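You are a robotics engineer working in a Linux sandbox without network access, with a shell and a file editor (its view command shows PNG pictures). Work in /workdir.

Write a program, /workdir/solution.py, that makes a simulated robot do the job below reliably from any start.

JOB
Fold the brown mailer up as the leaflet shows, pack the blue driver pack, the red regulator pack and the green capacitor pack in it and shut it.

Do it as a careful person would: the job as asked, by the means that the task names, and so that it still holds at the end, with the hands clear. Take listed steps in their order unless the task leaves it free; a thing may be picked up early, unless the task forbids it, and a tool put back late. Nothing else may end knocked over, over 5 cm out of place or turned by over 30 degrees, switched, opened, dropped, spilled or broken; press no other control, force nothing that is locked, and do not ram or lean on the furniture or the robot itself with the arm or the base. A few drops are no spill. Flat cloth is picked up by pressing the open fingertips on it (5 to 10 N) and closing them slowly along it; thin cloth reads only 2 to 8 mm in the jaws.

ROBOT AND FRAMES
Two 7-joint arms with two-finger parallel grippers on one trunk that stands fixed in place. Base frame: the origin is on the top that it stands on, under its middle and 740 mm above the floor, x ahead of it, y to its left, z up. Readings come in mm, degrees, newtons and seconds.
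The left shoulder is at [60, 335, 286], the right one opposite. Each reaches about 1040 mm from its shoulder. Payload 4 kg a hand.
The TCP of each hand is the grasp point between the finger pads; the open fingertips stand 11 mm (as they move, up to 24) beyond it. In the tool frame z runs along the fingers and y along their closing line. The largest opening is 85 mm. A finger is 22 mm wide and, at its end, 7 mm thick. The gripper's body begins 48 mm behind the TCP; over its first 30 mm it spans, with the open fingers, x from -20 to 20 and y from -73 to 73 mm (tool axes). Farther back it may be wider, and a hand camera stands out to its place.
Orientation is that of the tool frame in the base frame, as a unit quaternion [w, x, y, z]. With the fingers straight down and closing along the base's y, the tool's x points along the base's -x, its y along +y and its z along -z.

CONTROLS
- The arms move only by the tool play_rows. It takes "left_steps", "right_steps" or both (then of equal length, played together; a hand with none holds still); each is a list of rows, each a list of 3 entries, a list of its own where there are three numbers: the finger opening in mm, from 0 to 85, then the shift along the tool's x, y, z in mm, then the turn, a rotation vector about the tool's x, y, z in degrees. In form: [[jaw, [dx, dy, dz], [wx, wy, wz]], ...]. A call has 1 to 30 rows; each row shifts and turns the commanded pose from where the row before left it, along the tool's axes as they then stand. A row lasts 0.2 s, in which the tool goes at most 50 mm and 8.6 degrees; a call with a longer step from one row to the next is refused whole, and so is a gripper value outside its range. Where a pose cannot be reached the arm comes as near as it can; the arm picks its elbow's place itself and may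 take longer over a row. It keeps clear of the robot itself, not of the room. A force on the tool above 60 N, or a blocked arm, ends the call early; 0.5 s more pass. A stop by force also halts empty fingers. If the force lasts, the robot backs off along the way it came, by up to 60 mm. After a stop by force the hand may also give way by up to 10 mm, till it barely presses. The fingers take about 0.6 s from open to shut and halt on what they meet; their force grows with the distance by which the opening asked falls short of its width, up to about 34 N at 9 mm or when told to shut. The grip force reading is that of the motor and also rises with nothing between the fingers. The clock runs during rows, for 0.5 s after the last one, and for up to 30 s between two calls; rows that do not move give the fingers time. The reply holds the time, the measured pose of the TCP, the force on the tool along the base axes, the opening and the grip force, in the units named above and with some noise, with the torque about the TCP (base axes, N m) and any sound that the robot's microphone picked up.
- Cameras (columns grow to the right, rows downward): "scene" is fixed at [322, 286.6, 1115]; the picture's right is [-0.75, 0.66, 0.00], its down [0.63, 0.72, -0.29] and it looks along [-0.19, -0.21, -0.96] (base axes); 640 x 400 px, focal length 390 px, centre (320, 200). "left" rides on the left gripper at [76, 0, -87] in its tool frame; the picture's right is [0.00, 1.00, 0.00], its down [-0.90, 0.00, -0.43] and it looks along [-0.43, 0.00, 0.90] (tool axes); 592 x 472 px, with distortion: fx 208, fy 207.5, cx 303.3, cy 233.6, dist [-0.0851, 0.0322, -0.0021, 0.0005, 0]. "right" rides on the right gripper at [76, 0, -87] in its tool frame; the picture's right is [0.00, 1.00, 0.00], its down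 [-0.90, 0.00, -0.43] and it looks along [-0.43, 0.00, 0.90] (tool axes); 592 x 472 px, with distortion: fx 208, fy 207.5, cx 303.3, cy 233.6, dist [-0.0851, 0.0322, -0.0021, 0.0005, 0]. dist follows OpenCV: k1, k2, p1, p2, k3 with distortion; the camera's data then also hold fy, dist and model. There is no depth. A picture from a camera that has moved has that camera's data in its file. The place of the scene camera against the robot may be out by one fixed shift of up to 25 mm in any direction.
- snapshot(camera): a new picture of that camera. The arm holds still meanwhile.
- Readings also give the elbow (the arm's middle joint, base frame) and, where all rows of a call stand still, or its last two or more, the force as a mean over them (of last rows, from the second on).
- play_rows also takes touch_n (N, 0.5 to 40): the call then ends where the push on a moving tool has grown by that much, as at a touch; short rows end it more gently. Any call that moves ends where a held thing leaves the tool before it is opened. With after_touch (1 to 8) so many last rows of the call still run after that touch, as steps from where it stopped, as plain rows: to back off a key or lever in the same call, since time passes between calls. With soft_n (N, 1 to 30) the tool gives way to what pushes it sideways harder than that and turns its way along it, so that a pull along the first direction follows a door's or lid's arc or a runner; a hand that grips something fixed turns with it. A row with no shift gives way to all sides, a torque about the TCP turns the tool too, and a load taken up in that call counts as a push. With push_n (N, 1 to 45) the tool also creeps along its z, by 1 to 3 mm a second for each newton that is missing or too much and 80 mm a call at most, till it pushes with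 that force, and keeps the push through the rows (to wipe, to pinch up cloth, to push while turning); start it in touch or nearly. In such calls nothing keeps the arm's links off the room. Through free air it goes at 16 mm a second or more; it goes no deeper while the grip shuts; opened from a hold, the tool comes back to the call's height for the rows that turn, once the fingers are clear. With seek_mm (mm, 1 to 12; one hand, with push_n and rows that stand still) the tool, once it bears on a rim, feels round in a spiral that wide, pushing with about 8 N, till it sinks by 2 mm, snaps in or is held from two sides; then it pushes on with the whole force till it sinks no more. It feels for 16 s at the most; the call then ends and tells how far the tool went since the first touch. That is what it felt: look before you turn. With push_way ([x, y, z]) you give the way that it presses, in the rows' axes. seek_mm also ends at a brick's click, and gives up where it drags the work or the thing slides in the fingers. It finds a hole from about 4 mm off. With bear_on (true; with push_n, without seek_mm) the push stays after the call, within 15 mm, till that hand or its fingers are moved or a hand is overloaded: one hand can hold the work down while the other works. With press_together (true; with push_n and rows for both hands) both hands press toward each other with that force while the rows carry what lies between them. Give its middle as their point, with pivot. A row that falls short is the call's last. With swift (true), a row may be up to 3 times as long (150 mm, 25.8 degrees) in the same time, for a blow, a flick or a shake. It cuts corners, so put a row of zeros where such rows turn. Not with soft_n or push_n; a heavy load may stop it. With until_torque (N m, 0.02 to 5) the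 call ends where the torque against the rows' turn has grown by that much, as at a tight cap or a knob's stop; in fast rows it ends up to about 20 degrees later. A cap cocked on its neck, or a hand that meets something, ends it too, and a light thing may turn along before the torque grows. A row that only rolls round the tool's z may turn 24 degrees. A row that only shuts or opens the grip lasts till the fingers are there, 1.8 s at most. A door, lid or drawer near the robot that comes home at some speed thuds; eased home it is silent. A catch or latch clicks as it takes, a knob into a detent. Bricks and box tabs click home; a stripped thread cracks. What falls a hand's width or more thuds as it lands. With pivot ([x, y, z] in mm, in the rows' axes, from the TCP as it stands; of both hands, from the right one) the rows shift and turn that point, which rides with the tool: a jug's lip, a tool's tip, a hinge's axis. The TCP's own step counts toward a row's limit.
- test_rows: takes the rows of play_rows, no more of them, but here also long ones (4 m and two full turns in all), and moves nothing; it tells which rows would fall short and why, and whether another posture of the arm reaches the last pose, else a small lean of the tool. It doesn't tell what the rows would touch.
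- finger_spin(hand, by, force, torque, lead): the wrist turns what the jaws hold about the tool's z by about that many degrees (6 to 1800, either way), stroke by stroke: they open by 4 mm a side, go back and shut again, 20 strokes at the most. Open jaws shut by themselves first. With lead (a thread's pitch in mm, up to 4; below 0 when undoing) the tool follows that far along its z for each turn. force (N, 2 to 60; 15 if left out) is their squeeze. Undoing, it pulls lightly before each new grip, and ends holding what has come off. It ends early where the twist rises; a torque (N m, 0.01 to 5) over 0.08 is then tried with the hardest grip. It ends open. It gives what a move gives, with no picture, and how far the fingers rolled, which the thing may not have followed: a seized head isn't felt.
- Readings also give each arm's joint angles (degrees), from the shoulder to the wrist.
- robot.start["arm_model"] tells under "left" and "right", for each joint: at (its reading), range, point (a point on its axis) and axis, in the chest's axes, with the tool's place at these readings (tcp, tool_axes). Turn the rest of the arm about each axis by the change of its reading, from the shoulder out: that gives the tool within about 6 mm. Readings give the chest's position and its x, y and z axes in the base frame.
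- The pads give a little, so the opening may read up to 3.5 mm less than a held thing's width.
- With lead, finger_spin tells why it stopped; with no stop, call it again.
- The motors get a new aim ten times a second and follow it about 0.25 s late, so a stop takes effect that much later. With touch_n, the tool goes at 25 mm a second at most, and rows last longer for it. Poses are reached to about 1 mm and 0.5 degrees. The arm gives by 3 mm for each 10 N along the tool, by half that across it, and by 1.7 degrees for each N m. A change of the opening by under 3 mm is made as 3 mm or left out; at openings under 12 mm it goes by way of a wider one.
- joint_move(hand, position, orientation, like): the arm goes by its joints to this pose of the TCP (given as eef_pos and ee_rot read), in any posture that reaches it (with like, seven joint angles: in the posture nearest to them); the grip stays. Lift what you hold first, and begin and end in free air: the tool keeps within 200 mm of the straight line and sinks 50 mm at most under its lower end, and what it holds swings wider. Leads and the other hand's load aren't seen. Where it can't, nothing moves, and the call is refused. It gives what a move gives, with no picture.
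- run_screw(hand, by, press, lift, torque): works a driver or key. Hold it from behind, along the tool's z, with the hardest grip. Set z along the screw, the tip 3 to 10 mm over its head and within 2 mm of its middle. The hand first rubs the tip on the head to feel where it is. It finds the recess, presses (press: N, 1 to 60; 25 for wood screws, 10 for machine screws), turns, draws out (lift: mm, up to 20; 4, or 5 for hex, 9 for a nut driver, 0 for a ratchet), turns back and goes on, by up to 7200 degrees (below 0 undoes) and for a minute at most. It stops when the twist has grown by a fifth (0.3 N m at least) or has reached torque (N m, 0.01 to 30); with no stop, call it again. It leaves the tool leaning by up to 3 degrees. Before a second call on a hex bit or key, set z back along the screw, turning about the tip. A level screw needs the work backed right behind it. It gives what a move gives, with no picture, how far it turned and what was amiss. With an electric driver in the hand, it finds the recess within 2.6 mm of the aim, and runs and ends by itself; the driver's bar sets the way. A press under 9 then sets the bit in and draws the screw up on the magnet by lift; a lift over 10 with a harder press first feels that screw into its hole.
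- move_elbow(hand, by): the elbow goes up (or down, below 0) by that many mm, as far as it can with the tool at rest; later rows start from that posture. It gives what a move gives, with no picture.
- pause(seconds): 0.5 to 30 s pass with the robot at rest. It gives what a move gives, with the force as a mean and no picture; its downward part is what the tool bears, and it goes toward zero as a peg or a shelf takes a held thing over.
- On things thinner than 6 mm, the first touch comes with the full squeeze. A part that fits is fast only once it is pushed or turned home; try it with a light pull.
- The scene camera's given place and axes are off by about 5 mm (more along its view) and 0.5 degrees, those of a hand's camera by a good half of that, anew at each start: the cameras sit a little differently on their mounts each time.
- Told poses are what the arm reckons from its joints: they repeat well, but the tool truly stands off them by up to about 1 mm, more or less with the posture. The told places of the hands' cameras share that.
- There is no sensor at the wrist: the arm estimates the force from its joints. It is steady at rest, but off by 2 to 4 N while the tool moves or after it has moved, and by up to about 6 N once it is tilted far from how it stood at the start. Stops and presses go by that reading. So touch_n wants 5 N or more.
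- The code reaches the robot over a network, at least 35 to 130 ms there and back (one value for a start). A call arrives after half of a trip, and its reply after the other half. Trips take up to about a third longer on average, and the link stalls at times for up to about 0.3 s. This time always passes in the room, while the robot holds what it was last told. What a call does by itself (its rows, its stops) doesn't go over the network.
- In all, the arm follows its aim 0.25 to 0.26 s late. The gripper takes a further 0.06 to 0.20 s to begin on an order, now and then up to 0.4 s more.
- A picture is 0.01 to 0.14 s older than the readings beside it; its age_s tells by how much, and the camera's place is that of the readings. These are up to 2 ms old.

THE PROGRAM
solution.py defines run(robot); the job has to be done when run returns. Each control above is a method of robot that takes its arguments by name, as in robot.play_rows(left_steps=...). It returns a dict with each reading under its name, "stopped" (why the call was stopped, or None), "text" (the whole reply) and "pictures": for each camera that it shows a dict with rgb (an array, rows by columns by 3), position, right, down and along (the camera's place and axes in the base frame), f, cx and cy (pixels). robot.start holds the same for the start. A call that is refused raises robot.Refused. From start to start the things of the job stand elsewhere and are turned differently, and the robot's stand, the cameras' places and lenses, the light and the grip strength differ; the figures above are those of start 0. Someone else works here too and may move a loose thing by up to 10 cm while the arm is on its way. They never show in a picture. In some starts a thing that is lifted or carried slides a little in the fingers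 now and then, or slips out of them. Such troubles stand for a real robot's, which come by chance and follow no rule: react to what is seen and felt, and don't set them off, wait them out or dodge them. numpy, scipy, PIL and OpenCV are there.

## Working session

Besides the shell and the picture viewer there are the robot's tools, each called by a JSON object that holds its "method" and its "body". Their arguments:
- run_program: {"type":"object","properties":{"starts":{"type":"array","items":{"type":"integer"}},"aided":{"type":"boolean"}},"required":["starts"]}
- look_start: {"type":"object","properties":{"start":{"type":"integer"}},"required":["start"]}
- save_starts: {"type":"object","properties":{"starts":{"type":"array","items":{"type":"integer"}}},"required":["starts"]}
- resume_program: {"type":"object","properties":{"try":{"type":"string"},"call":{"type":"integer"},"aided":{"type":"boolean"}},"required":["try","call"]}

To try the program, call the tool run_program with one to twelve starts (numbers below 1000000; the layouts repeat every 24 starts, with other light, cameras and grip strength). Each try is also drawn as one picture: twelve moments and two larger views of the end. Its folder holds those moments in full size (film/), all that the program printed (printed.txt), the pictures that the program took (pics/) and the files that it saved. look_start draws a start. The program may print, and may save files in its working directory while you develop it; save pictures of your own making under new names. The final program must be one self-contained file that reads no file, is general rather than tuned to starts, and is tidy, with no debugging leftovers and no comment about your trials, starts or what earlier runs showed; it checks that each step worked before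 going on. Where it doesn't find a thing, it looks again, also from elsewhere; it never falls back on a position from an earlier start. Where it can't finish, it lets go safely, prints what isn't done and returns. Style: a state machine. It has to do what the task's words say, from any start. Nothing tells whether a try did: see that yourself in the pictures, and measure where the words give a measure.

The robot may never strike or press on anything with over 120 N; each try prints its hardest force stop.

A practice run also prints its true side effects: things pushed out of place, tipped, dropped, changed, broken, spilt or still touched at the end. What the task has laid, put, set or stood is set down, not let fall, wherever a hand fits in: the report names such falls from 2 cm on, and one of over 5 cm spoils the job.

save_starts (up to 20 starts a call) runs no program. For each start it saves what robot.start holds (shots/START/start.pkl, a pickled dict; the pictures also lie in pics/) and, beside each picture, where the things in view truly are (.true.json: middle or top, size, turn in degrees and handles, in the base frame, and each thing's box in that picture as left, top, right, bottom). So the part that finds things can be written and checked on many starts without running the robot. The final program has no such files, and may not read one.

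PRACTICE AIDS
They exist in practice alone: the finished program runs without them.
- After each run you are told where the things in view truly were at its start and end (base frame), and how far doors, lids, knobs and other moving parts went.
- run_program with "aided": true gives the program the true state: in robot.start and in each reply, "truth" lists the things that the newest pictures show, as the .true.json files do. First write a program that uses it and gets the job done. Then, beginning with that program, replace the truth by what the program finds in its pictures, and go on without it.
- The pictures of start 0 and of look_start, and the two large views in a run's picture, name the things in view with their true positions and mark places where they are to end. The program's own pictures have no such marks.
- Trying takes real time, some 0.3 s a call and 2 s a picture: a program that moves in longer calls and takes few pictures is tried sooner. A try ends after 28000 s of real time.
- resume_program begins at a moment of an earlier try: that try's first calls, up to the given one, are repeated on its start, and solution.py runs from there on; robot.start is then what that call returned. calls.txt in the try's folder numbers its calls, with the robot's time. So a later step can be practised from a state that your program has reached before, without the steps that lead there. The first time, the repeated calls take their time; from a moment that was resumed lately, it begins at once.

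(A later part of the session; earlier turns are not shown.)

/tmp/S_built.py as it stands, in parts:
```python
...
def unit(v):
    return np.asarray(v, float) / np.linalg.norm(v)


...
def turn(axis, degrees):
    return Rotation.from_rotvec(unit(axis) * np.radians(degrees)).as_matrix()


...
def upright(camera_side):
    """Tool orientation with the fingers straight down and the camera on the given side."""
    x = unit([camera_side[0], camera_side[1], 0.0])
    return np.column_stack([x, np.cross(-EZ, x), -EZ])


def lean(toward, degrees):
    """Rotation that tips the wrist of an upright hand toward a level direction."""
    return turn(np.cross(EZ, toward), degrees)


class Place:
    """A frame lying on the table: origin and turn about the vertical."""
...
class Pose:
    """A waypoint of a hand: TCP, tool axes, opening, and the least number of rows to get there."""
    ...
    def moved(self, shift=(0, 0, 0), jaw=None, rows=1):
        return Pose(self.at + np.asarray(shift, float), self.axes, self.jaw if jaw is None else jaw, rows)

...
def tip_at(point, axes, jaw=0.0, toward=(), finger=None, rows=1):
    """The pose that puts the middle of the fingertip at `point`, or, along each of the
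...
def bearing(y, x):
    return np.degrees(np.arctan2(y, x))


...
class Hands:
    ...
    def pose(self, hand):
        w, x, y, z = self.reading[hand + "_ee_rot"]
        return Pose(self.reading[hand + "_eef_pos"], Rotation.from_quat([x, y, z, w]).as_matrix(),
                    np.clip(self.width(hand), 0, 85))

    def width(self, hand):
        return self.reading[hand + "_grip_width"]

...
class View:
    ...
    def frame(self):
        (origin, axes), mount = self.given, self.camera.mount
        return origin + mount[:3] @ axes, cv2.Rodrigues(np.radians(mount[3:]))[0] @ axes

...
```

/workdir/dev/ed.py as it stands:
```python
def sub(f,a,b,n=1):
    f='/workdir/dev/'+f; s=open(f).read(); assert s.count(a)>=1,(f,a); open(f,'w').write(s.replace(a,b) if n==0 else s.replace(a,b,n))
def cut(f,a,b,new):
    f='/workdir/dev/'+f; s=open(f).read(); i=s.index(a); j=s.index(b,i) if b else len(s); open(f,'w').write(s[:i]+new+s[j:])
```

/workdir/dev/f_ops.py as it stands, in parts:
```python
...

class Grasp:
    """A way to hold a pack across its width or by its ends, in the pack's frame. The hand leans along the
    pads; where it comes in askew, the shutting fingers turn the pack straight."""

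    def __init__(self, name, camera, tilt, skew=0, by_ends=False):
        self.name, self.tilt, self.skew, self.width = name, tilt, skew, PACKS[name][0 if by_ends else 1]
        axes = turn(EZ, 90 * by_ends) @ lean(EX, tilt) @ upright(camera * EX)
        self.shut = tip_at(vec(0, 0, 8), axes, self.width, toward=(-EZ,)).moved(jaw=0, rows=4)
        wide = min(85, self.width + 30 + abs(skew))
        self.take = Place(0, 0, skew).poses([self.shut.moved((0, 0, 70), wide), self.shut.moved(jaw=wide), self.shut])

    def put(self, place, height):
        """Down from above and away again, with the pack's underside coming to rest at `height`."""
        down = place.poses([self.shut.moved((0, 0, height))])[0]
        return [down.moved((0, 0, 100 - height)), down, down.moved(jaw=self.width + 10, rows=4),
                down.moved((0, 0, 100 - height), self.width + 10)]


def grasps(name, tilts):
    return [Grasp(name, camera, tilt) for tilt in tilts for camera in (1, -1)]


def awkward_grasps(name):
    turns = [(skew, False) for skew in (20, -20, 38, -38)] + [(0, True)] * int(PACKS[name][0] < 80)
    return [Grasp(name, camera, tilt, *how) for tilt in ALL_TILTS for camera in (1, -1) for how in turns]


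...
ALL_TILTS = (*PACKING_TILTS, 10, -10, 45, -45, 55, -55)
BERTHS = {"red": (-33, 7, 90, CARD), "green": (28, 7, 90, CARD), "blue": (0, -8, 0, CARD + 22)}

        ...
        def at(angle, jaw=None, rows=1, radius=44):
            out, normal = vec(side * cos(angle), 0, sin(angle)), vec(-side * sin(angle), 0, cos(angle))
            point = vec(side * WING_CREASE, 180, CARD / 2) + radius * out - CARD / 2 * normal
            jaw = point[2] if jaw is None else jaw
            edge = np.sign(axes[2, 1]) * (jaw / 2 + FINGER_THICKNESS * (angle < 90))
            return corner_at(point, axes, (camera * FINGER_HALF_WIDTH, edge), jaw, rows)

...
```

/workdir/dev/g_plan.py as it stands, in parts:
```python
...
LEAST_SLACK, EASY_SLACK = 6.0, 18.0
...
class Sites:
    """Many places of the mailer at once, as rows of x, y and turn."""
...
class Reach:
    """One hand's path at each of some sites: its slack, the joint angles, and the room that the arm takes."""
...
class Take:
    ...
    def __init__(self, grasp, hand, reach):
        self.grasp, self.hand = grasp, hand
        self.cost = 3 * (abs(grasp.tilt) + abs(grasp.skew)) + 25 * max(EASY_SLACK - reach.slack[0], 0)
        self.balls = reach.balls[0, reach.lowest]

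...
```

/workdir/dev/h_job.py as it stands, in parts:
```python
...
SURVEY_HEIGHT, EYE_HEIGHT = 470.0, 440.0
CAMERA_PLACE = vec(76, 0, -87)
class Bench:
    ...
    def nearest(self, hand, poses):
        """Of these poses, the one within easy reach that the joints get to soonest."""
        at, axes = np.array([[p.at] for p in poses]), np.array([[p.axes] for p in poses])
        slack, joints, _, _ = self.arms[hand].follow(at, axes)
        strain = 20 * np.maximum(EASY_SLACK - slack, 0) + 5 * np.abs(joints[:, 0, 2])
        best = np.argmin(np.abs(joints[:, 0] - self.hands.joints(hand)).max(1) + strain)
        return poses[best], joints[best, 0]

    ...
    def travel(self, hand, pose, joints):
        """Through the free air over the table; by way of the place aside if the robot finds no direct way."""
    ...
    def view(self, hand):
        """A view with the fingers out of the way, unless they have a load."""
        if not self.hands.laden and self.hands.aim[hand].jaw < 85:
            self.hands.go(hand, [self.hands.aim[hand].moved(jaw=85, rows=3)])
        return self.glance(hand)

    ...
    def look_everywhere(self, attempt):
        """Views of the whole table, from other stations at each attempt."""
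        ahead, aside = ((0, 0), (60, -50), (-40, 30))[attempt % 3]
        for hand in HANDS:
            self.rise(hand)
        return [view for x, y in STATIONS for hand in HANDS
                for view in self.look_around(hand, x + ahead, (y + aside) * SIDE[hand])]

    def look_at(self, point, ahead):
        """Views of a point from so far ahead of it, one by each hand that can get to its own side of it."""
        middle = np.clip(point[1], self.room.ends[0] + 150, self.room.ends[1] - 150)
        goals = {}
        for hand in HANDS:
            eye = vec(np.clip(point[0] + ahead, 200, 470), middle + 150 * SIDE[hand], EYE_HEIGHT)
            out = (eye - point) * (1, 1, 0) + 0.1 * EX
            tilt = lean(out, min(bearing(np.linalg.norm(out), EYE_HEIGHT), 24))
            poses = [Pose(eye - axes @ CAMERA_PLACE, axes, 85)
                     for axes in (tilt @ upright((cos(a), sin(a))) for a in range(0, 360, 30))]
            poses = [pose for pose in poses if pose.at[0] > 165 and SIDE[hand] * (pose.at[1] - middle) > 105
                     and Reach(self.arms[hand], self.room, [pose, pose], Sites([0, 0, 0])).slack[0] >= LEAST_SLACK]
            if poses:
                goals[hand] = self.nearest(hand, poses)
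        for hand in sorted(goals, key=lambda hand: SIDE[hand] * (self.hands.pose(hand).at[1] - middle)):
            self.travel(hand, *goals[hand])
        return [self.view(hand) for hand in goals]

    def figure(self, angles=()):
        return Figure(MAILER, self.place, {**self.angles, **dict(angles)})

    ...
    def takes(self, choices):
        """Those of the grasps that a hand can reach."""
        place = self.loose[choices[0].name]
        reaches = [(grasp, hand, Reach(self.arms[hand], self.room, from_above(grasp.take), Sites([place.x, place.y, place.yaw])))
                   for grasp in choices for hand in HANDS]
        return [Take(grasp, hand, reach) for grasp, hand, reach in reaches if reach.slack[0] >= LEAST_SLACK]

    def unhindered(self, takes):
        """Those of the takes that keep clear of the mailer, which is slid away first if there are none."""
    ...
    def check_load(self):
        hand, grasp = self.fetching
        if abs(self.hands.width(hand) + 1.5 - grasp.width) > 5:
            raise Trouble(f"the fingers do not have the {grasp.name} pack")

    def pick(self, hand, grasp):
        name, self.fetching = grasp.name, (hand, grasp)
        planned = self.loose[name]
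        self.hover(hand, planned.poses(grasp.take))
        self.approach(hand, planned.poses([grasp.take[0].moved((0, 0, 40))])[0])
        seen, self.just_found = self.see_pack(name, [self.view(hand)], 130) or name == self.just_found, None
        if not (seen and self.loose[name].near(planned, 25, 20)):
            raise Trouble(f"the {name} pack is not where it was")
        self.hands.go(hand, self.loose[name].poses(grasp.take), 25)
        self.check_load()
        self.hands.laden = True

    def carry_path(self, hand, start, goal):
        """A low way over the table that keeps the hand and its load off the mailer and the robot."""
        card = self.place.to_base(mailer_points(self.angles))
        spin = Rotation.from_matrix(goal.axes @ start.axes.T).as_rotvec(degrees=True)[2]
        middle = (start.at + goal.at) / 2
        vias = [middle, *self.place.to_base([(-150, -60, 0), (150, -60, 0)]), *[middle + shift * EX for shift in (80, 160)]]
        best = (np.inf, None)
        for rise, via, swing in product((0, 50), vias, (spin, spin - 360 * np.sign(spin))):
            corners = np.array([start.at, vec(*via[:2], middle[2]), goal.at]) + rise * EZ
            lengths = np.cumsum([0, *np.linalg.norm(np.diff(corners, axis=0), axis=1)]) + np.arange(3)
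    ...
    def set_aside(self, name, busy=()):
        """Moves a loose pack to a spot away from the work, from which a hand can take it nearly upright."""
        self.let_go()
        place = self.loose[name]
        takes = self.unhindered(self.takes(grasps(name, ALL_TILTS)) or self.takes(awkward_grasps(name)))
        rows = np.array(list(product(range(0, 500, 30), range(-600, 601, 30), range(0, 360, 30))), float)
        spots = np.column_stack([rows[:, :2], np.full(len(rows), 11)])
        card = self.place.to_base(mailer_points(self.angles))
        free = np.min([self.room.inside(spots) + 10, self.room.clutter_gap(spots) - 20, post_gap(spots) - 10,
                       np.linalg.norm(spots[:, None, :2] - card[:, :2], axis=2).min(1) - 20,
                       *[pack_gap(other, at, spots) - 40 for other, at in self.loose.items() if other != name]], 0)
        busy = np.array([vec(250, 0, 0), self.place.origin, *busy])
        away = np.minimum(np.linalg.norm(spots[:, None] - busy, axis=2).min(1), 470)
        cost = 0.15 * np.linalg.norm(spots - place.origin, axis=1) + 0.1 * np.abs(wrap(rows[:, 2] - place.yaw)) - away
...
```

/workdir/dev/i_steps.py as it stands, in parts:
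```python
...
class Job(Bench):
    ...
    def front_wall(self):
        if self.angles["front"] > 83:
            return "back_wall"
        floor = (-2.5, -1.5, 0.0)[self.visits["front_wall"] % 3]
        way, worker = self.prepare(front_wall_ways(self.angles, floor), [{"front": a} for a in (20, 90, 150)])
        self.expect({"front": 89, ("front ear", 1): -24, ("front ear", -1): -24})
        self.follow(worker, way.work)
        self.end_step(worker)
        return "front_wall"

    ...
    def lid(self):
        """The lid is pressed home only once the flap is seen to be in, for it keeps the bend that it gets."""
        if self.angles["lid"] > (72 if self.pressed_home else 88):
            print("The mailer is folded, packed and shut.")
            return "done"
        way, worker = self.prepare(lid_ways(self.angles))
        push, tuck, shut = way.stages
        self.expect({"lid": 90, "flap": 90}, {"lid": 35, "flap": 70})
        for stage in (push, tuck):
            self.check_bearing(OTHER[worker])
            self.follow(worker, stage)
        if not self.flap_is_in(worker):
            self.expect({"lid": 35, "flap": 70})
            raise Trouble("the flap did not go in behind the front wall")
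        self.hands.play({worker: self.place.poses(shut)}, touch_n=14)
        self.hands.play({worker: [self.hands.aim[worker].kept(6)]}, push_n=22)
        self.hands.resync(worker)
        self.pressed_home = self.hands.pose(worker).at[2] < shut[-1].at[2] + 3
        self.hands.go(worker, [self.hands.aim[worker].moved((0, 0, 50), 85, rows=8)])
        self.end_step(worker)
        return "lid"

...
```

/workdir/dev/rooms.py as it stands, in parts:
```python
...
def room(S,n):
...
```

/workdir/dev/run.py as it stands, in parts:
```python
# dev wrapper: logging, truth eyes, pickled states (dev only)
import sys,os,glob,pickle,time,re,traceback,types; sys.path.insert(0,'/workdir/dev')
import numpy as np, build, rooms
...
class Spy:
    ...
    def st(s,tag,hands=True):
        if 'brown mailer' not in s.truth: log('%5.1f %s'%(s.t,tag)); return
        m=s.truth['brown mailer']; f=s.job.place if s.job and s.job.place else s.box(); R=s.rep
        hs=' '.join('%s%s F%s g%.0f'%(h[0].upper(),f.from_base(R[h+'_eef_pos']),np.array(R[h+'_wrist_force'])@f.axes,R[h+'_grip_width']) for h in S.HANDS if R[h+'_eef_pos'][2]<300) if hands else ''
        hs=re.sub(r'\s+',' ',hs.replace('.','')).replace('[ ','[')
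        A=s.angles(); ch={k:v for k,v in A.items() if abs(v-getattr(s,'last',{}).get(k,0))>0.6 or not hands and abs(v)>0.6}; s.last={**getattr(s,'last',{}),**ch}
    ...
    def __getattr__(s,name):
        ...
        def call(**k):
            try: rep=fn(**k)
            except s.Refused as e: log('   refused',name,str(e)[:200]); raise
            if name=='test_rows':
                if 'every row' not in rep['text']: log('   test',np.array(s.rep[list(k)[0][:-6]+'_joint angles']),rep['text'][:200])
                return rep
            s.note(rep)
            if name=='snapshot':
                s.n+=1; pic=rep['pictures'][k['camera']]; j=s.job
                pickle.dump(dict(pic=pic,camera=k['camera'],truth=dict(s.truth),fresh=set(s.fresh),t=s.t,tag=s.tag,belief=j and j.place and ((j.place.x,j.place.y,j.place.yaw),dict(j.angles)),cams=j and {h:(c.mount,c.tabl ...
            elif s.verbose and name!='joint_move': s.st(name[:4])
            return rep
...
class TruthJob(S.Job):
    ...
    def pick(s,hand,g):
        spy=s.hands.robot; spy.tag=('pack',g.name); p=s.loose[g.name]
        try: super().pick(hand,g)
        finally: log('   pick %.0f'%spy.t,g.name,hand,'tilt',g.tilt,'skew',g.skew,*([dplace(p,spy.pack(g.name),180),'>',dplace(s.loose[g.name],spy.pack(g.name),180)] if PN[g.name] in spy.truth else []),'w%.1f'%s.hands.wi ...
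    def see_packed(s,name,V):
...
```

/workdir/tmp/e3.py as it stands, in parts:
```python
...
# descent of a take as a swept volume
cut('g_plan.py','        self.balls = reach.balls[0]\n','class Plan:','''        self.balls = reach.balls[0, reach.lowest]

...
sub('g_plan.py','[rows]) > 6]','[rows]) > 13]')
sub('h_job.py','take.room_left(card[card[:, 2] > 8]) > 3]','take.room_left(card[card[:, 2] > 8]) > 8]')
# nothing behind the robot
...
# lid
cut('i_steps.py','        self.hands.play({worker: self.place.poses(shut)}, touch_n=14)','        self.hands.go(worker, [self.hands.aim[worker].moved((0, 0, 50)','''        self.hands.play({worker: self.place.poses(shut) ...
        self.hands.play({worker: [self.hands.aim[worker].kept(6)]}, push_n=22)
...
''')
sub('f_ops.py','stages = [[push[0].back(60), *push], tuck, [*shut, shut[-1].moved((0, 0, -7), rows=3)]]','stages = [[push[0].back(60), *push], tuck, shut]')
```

```bash
cd /workdir; cat > tmp/e4.py <<'EOF'
import sys; sys.path.insert(0,'/workdir/dev')
from ed import *
cut('f_ops.py','class Grasp:','    def put(self','''class Grasp:
    """A way to hold a pack across its width or by its ends, in the pack's frame. The hand leans along the pads
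    (tilt) and a little across them (cant); where it comes in askew, the shutting fingers turn the pack straight."""

    def __init__(self, name, camera, tilt, by_ends=False, cant=0, skew=0):
        self.name, self.width = name, PACKS[name][0 if by_ends else 1]
        self.awkwardness = abs(tilt) + abs(cant) + abs(skew)
        axes = turn(EZ, 90 * by_ends) @ lean(EY, cant) @ lean(EX, tilt) @ upright(camera * EX)
        self.shut = tip_at(vec(0, 0, 3 if cant else 8), axes, self.width, toward=(-EZ,)).moved(jaw=0, rows=4)
        wide = min(85, self.width + 30 + abs(skew))
        self.take = Place(0, 0, skew).poses([self.shut.moved((0, 0, 70), wide), self.shut.moved(jaw=wide), self.shut])

''')
cut('f_ops.py','def grasps(name, tilts):','BERTHS =','''def grasps(name, tilts, **how):
    return [Grasp(name, camera, tilt, **how) for tilt in tilts for camera in (1, -1)]


def grasp_kinds(name):
    """All grasps of a pack in groups, the surest first."""
    yield grasps(name, ALL_TILTS)
    if PACKS[name][0] < 80:
        yield grasps(name, ALL_TILTS, by_ends=True)
    yield [grasp for cant in (14, -14) for grasp in grasps(name, ALL_TILTS, cant=cant)]
    for tilts, skews in ((PACKING_TILTS, (20, -20)), (PACKING_TILTS, (38, -38)), (STEEP_TILTS, (20, -20, 38, -38))):
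        yield [grasp for skew in skews for grasp in grasps(name, tilts, skew=skew)]


PACKING_TILTS, STEEP_TILTS = (0, 20, -20, 33, -33), (45, -45, 55, -55)
ALL_TILTS = (*PACKING_TILTS, 10, -10, *STEEP_TILTS)
''')
sub('g_plan.py','3 * (abs(grasp.tilt) + abs(grasp.skew))','3 * grasp.awkwardness')
sub('h_job.py','''        takes = self.unhindered(self.takes(grasps(name, ALL_TILTS)) or self.takes(awkward_grasps(name)))
''','''        takes = next(filter(None, (self.unhindered(self.takes(kind)) for kind in grasp_kinds(name))), [])
''')
sub('h_job.py','grasp.width) > 5:','grasp.width) > 6.5:')
sub('h_job.py','''        self.hands.go(hand, self.loose[name].poses(grasp.take), 25)
        self.check_load()
        self.hands.laden = True
''','''        self.hands.go(hand, self.loose[name].poses(grasp.take), 25)
        if abs(self.hands.width(hand) - PACKS[name][2]) < 4:
            self.topple(hand)
        self.check_load()
        self.hands.laden = True

    def topple(self, hand):
        """Tips over a pack that stands on edge between the fingers, toward the middle of the work place."""
        aim = self.hands.aim[hand]
        high = tip_at(vec(*(aim.at + 22 * aim.axes[:, 2])[:2], 29), aim.axes, 85, toward=(-EZ,), rows=3)
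        across = unit(aim.axes[:, 1] * (1, 1, 0)) * np.sign(aim.axes[:, 1] @ (300 * EX - aim.at))
        self.hands.go(hand, [aim.moved(jaw=85, rows=4), high, high.moved(62 * across, rows=8)])
''')
cut('h_job.py','    def look_at(self, point, ahead):','    def figure(self','''    def outlooks(self, hand, eye, point):
        """The poses within reach that have the hand's camera at `eye`, leaning toward the point."""
        out = (eye - point) * (1, 1, 0) + 0.1 * EX
        tilt = lean(out, min(bearing(np.linalg.norm(out), EYE_HEIGHT), 24))
        poses = [Pose(eye - axes @ CAMERA_PLACE, axes, 85)
                 for axes in (tilt @ upright((cos(a), sin(a))) for a in range(0, 360, 30))]
        return [pose for pose in poses if pose.at[0] > 165
                and Reach(self.arms[hand], self.room, [pose, pose], Sites([0, 0, 0])).slack[0] >= LEAST_SLACK]

    def look_at(self, point, ahead):
        """Views of a point from so far ahead of it, one by each hand that can get to its own side of it;
        failing that, one by the nearer hand from wherever it can."""
        x, y = np.clip(point[0] + ahead, 200, 470), np.clip(point[1], self.room.ends[0] + 150, self.room.ends[1] - 150)
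        goals = {hand: [pose for pose in self.outlooks(hand, vec(x, y + 150 * SIDE[hand], EYE_HEIGHT), point)
                        if SIDE[hand] * (pose.at[1] - y) > 105] for hand in HANDS}
        if not any(goals.values()):
            hand = "left" if y > 0 else "right"
            goals = {hand: self.outlooks(hand, vec(320, np.clip(y, -500, 500), EYE_HEIGHT), point)}
        goals = {hand: self.nearest(hand, poses) for hand, poses in goals.items() if poses}
        for hand in sorted(goals, key=lambda hand: SIDE[hand] * (self.hands.pose(hand).at[1] - y)):
            self.travel(hand, *goals[hand])
        return [self.view(hand) for hand in goals] or self.look_everywhere(0)

''')
sub('i_steps.py','floor = (-2.5, -1.5, 0.0)[self.visits["front_wall"] % 3]','floor = (0.0, -1.5, -2.5, -3.5)[self.visits["front_wall"] % 4]')
sub('i_steps.py','''        self.hands.go(worker, [self.hands.aim[worker].moved((0, 0, 50), 85, rows=8)])
''','''        self.hands.go(worker, [self.hands.aim[worker].moved((0, 0, 10), rows=4), self.hands.aim[worker].moved((0, 0, 50), 85, 5)])
''')
sub('run.py',"'tilt',g.tilt,'skew',g.skew,","'awk',g.awkwardness,'w',g.width,")
sub('run.py',"            elif s.verbose and name!='joint_move': s.st(name[:4])","            elif (s.verbose or 'push_n' in k) and name!='joint_move': s.st(name[:4])")
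EOF
python3 tmp/e4.py; (timeout 560 dev/py dev/mock.py $(seq 48 71) > tmp/mock.txt 2>&1; cut -c1-420 tmp/mock.txt | sed -E 's/ (fr|ba|ea):[^ ]*//g' ); grep -n " 61[0-9]\.[0-9] s\| 64[0-9]\.[0-9] s" runs/055_start145/calls.txt
```

```text
48 t=900 calls=257 cpu=9 mem=211 [g>210,-360] si:r1*1(260,82,100) si:l1*1(241,84,71) pa:l0 pa:r1 pa:l0 fl:l3*1(231,105,59) wi:l3 wi:l4*1(228,164,-82) li:l0*1(187,22,-20)
49 t=1026 calls=285 cpu=21 mem=362 [b>180,480]J[r>0,-570] si:r0*1(319,-103,116) si:l0*1(261,-303,86) pa:r1J pa:r3 pa:l0*1(264,-239,88) fl:l6*1(263,-317,81) wi:l9*1(303,-316,68) wi:l7*1(340,-316,-59) li:r2*1(419,-257,-29)
50 t=949 calls=281 cpu=21 mem=370 J[b>30,480][g>210,480] si:r0*1(347,-87,111) si:l0*1(311,-307,95) pa:r1*1(311,-183,88) pa:l0J pa:l3J fl:r15*1(326,-79,109) wi:r9*1(325,-79,117) wi:l6*1(405,-316,101) li:r0*1(406,-274,146)
51 t=788 calls=231 cpu=11 mem=362  si:l1 si:r0*1(354,-108,86) pa:r0 pa:r2 pa:r0 fl:r15*1(351,-108,100) wi:r3 wi:l9*1(350,-112,65) li:r0*1(371,-110,87)
52 t=929 calls=267 cpu=17 mem=409  si:l0*1(360,62,95) si:r0*1(298,257,96) pa:r0J pa:l2 pa:l10 fl:l3 wi:r3*1(337,262,111) wi:r7*1(341,260,-114) li:l1*1(420,258,-151)
53 t=784 calls=235 cpu=15 mem=362  si:l1 si:r0*1(334,-163,92) pa:r0 pa:r0 pa:r0 fl:r15*1(355,-161,97) wi:r3 wi:l3*1(369,-158,59) li:r0*1(390,-117,82)
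55 t=780 calls=232 cpu=11 mem=362  si:r0 si:l0*1(335,-28,84) pa:r0 pa:r1 pa:r0 fl:r15*1(338,-63,106) wi:r3 wi:l3*1(318,-26,61) li:r0*1(336,-44,97)
54 t=830 calls=241 cpu=13 mem=409 J[r>330,420] si:r0 si:l0*1(355,-6,86) pa:l1 pa:r0 pa:r0 fl:r15*1(309,-5,115) wi:r3 wi:l4*1(326,-25,63) li:r0*1(345,-22,93)
56 t=855 calls=253 cpu=10 mem=362 J[b>210,570] si:r1*1(284,38,117) si:l1*1(285,40,79) pa:l1 pa:l0 pa:l0 fl:l3*1(285,100,68) wi:l3 wi:r3*1(284,-46,113) li:r0*1(302,-66,97)
57 t=823 calls=232 cpu=13 mem=409  si:r0 si:l0*1(330,12,84) pa:l1 pa:r1 pa:r1 fl:l3*1(324,12,69) wi:l4*1(324,10,61) wi:r3*1(323,11,114) li:r0*1(344,-30,98)
58 t=863 calls=245 cpu=10 mem=362 [b>210,-390][g>300,-300] si:r0 si:l1*1(305,-23,80) pa:l1 pa:r0 pa:r4 fl:l4*1(278,63,63) wi:l3 wi:r3*1(279,-56,117) li:r0*1(300,-58,95)
59 t=858 calls=247 cpu=14 mem=409  si:r0*1(335,-283,-75) si:r0*1(336,-207,91) pa:r1 pa:r0 pa:r2 fl:r15 wi:r3 wi:l3*1(345,-217,69) li:r0*1(387,-158,78)
60 t=787 calls=233 cpu=14 mem=362  si:r0 si:l0*1(344,5,92) pa:l2 pa:r0J pa:l0 fl:l3*1(329,46,68) wi:l4*1(310,43,60) wi:r3*1(328,45,115) li:l2*1(347,42,85)
61 t=789 calls=230 cpu=11 mem=409  si:r1 si:l0*1(351,97,81) pa:l0 pa:l1 pa:l0 fl:l3 wi:l9*1(346,120,75) wi:r3*1(327,42,113) li:l2*1(346,39,82)
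62 t=820 calls=243 cpu=14 mem=362 J[g>90,-480] si:l0 si:r0*1(350,33,89) pa:l0J pa:r1 pa:r3 fl:l3*1(332,18,67) wi:l9 wi:r3*1(331,17,117) li:r0*1(334,-21,96)
63 t=803 calls=232 cpu=14 mem=409  si:l0 si:l0*1(333,-92,81) pa:r1 pa:r2 pa:r0 fl:l3*1(371,-95,76) wi:l3*1(370,-94,61) wi:r3*1(367,-94,99) li:r0
64 t=821 calls=237 cpu=10 mem=362 [g>210,-480] si:r0 si:l1*1(301,-50,83) pa:l0 pa:r2 pa:r5 fl:r16*1(268,-72,118) wi:r3 wi:l4*1(289,36,66) li:r0*1(310,-65,96)
65 t=774 calls=223 cpu=13 mem=409  si:r0 si:l0*1(346,-16,78) pa:l0 pa:r0 pa:r6 fl:l3 wi:l7*1(355,-17,62) wi:r3*1(355,-18,107) li:r0
66 t=790 calls=240 cpu=16 mem=388  si:r1*1(372,165,108) si:l0*1(375,163,78) pa:l1J pa:l0 pa:l0 fl:r18*1(369,163,94) wi:r3*1(369,165,109) wi:l9*1(368,146,81) li:l2*1(370,86,81)
67 t=782 calls=234 cpu=11 mem=409  si:r1 si:l0*1(330,79,80) pa:l0 pa:l0 pa:r4 fl:l3 wi:l9*1(328,74,67) wi:r3*1(328,33,119) li:l2*1(349,36,82)
68 t=820 calls=241 cpu=13 mem=388 J[g>60,-480] si:l0 si:r1*1(294,26,97) pa:l1 pa:r2J pa:r0 fl:l4*1(278,68,67) wi:l3*1(278,71,58) wi:r3*1(276,-51,117) li:r0*1(300,-52,95)
69 t=795 calls=232 cpu=14 mem=409  si:r0 si:l0*1(352,-96,88) pa:r4 pa:r2 pa:r4 fl:r15*1(346,-93,105) wi:r3 wi:l3*1(340,-97,66) li:r0*1(362,-97,89) SLACK
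70 t=909 calls=261 cpu=9 mem=388 [b>240,-570][g>90,-540] si:l0 si:r2*1(257,317,100) pa:l0*1(257,-41,94)J pa:r2 pa:r0 fl:r15*1(218,-101,117) wi:r3 wi:l3*1(238,119,66) li:r0*1(178,21,35)
71 t=810 calls=237 cpu=12 mem=409  si:r1 si:l0*1(309,172,77) pa:l1*1(270,53,77) pa:r2 pa:r0 fl:l3*1(290,93,68) wi:l3*1(292,92,61) wi:r3*1(293,-30,113) li:r0*1(312,-47,97)
224:224 612.5 s joint_move
225:225 614.4 s play_rows
226:226 614.6 s snapshot
227:227 616.7 s play_rows
228:228 616.8 s snapshot
236:236 642.6 s joint_move
237:237 642.8 s test_rows
238:238 643.0 s snapshot
239:239 644.7 s play_rows
240:240 648.3 s play_rows
```

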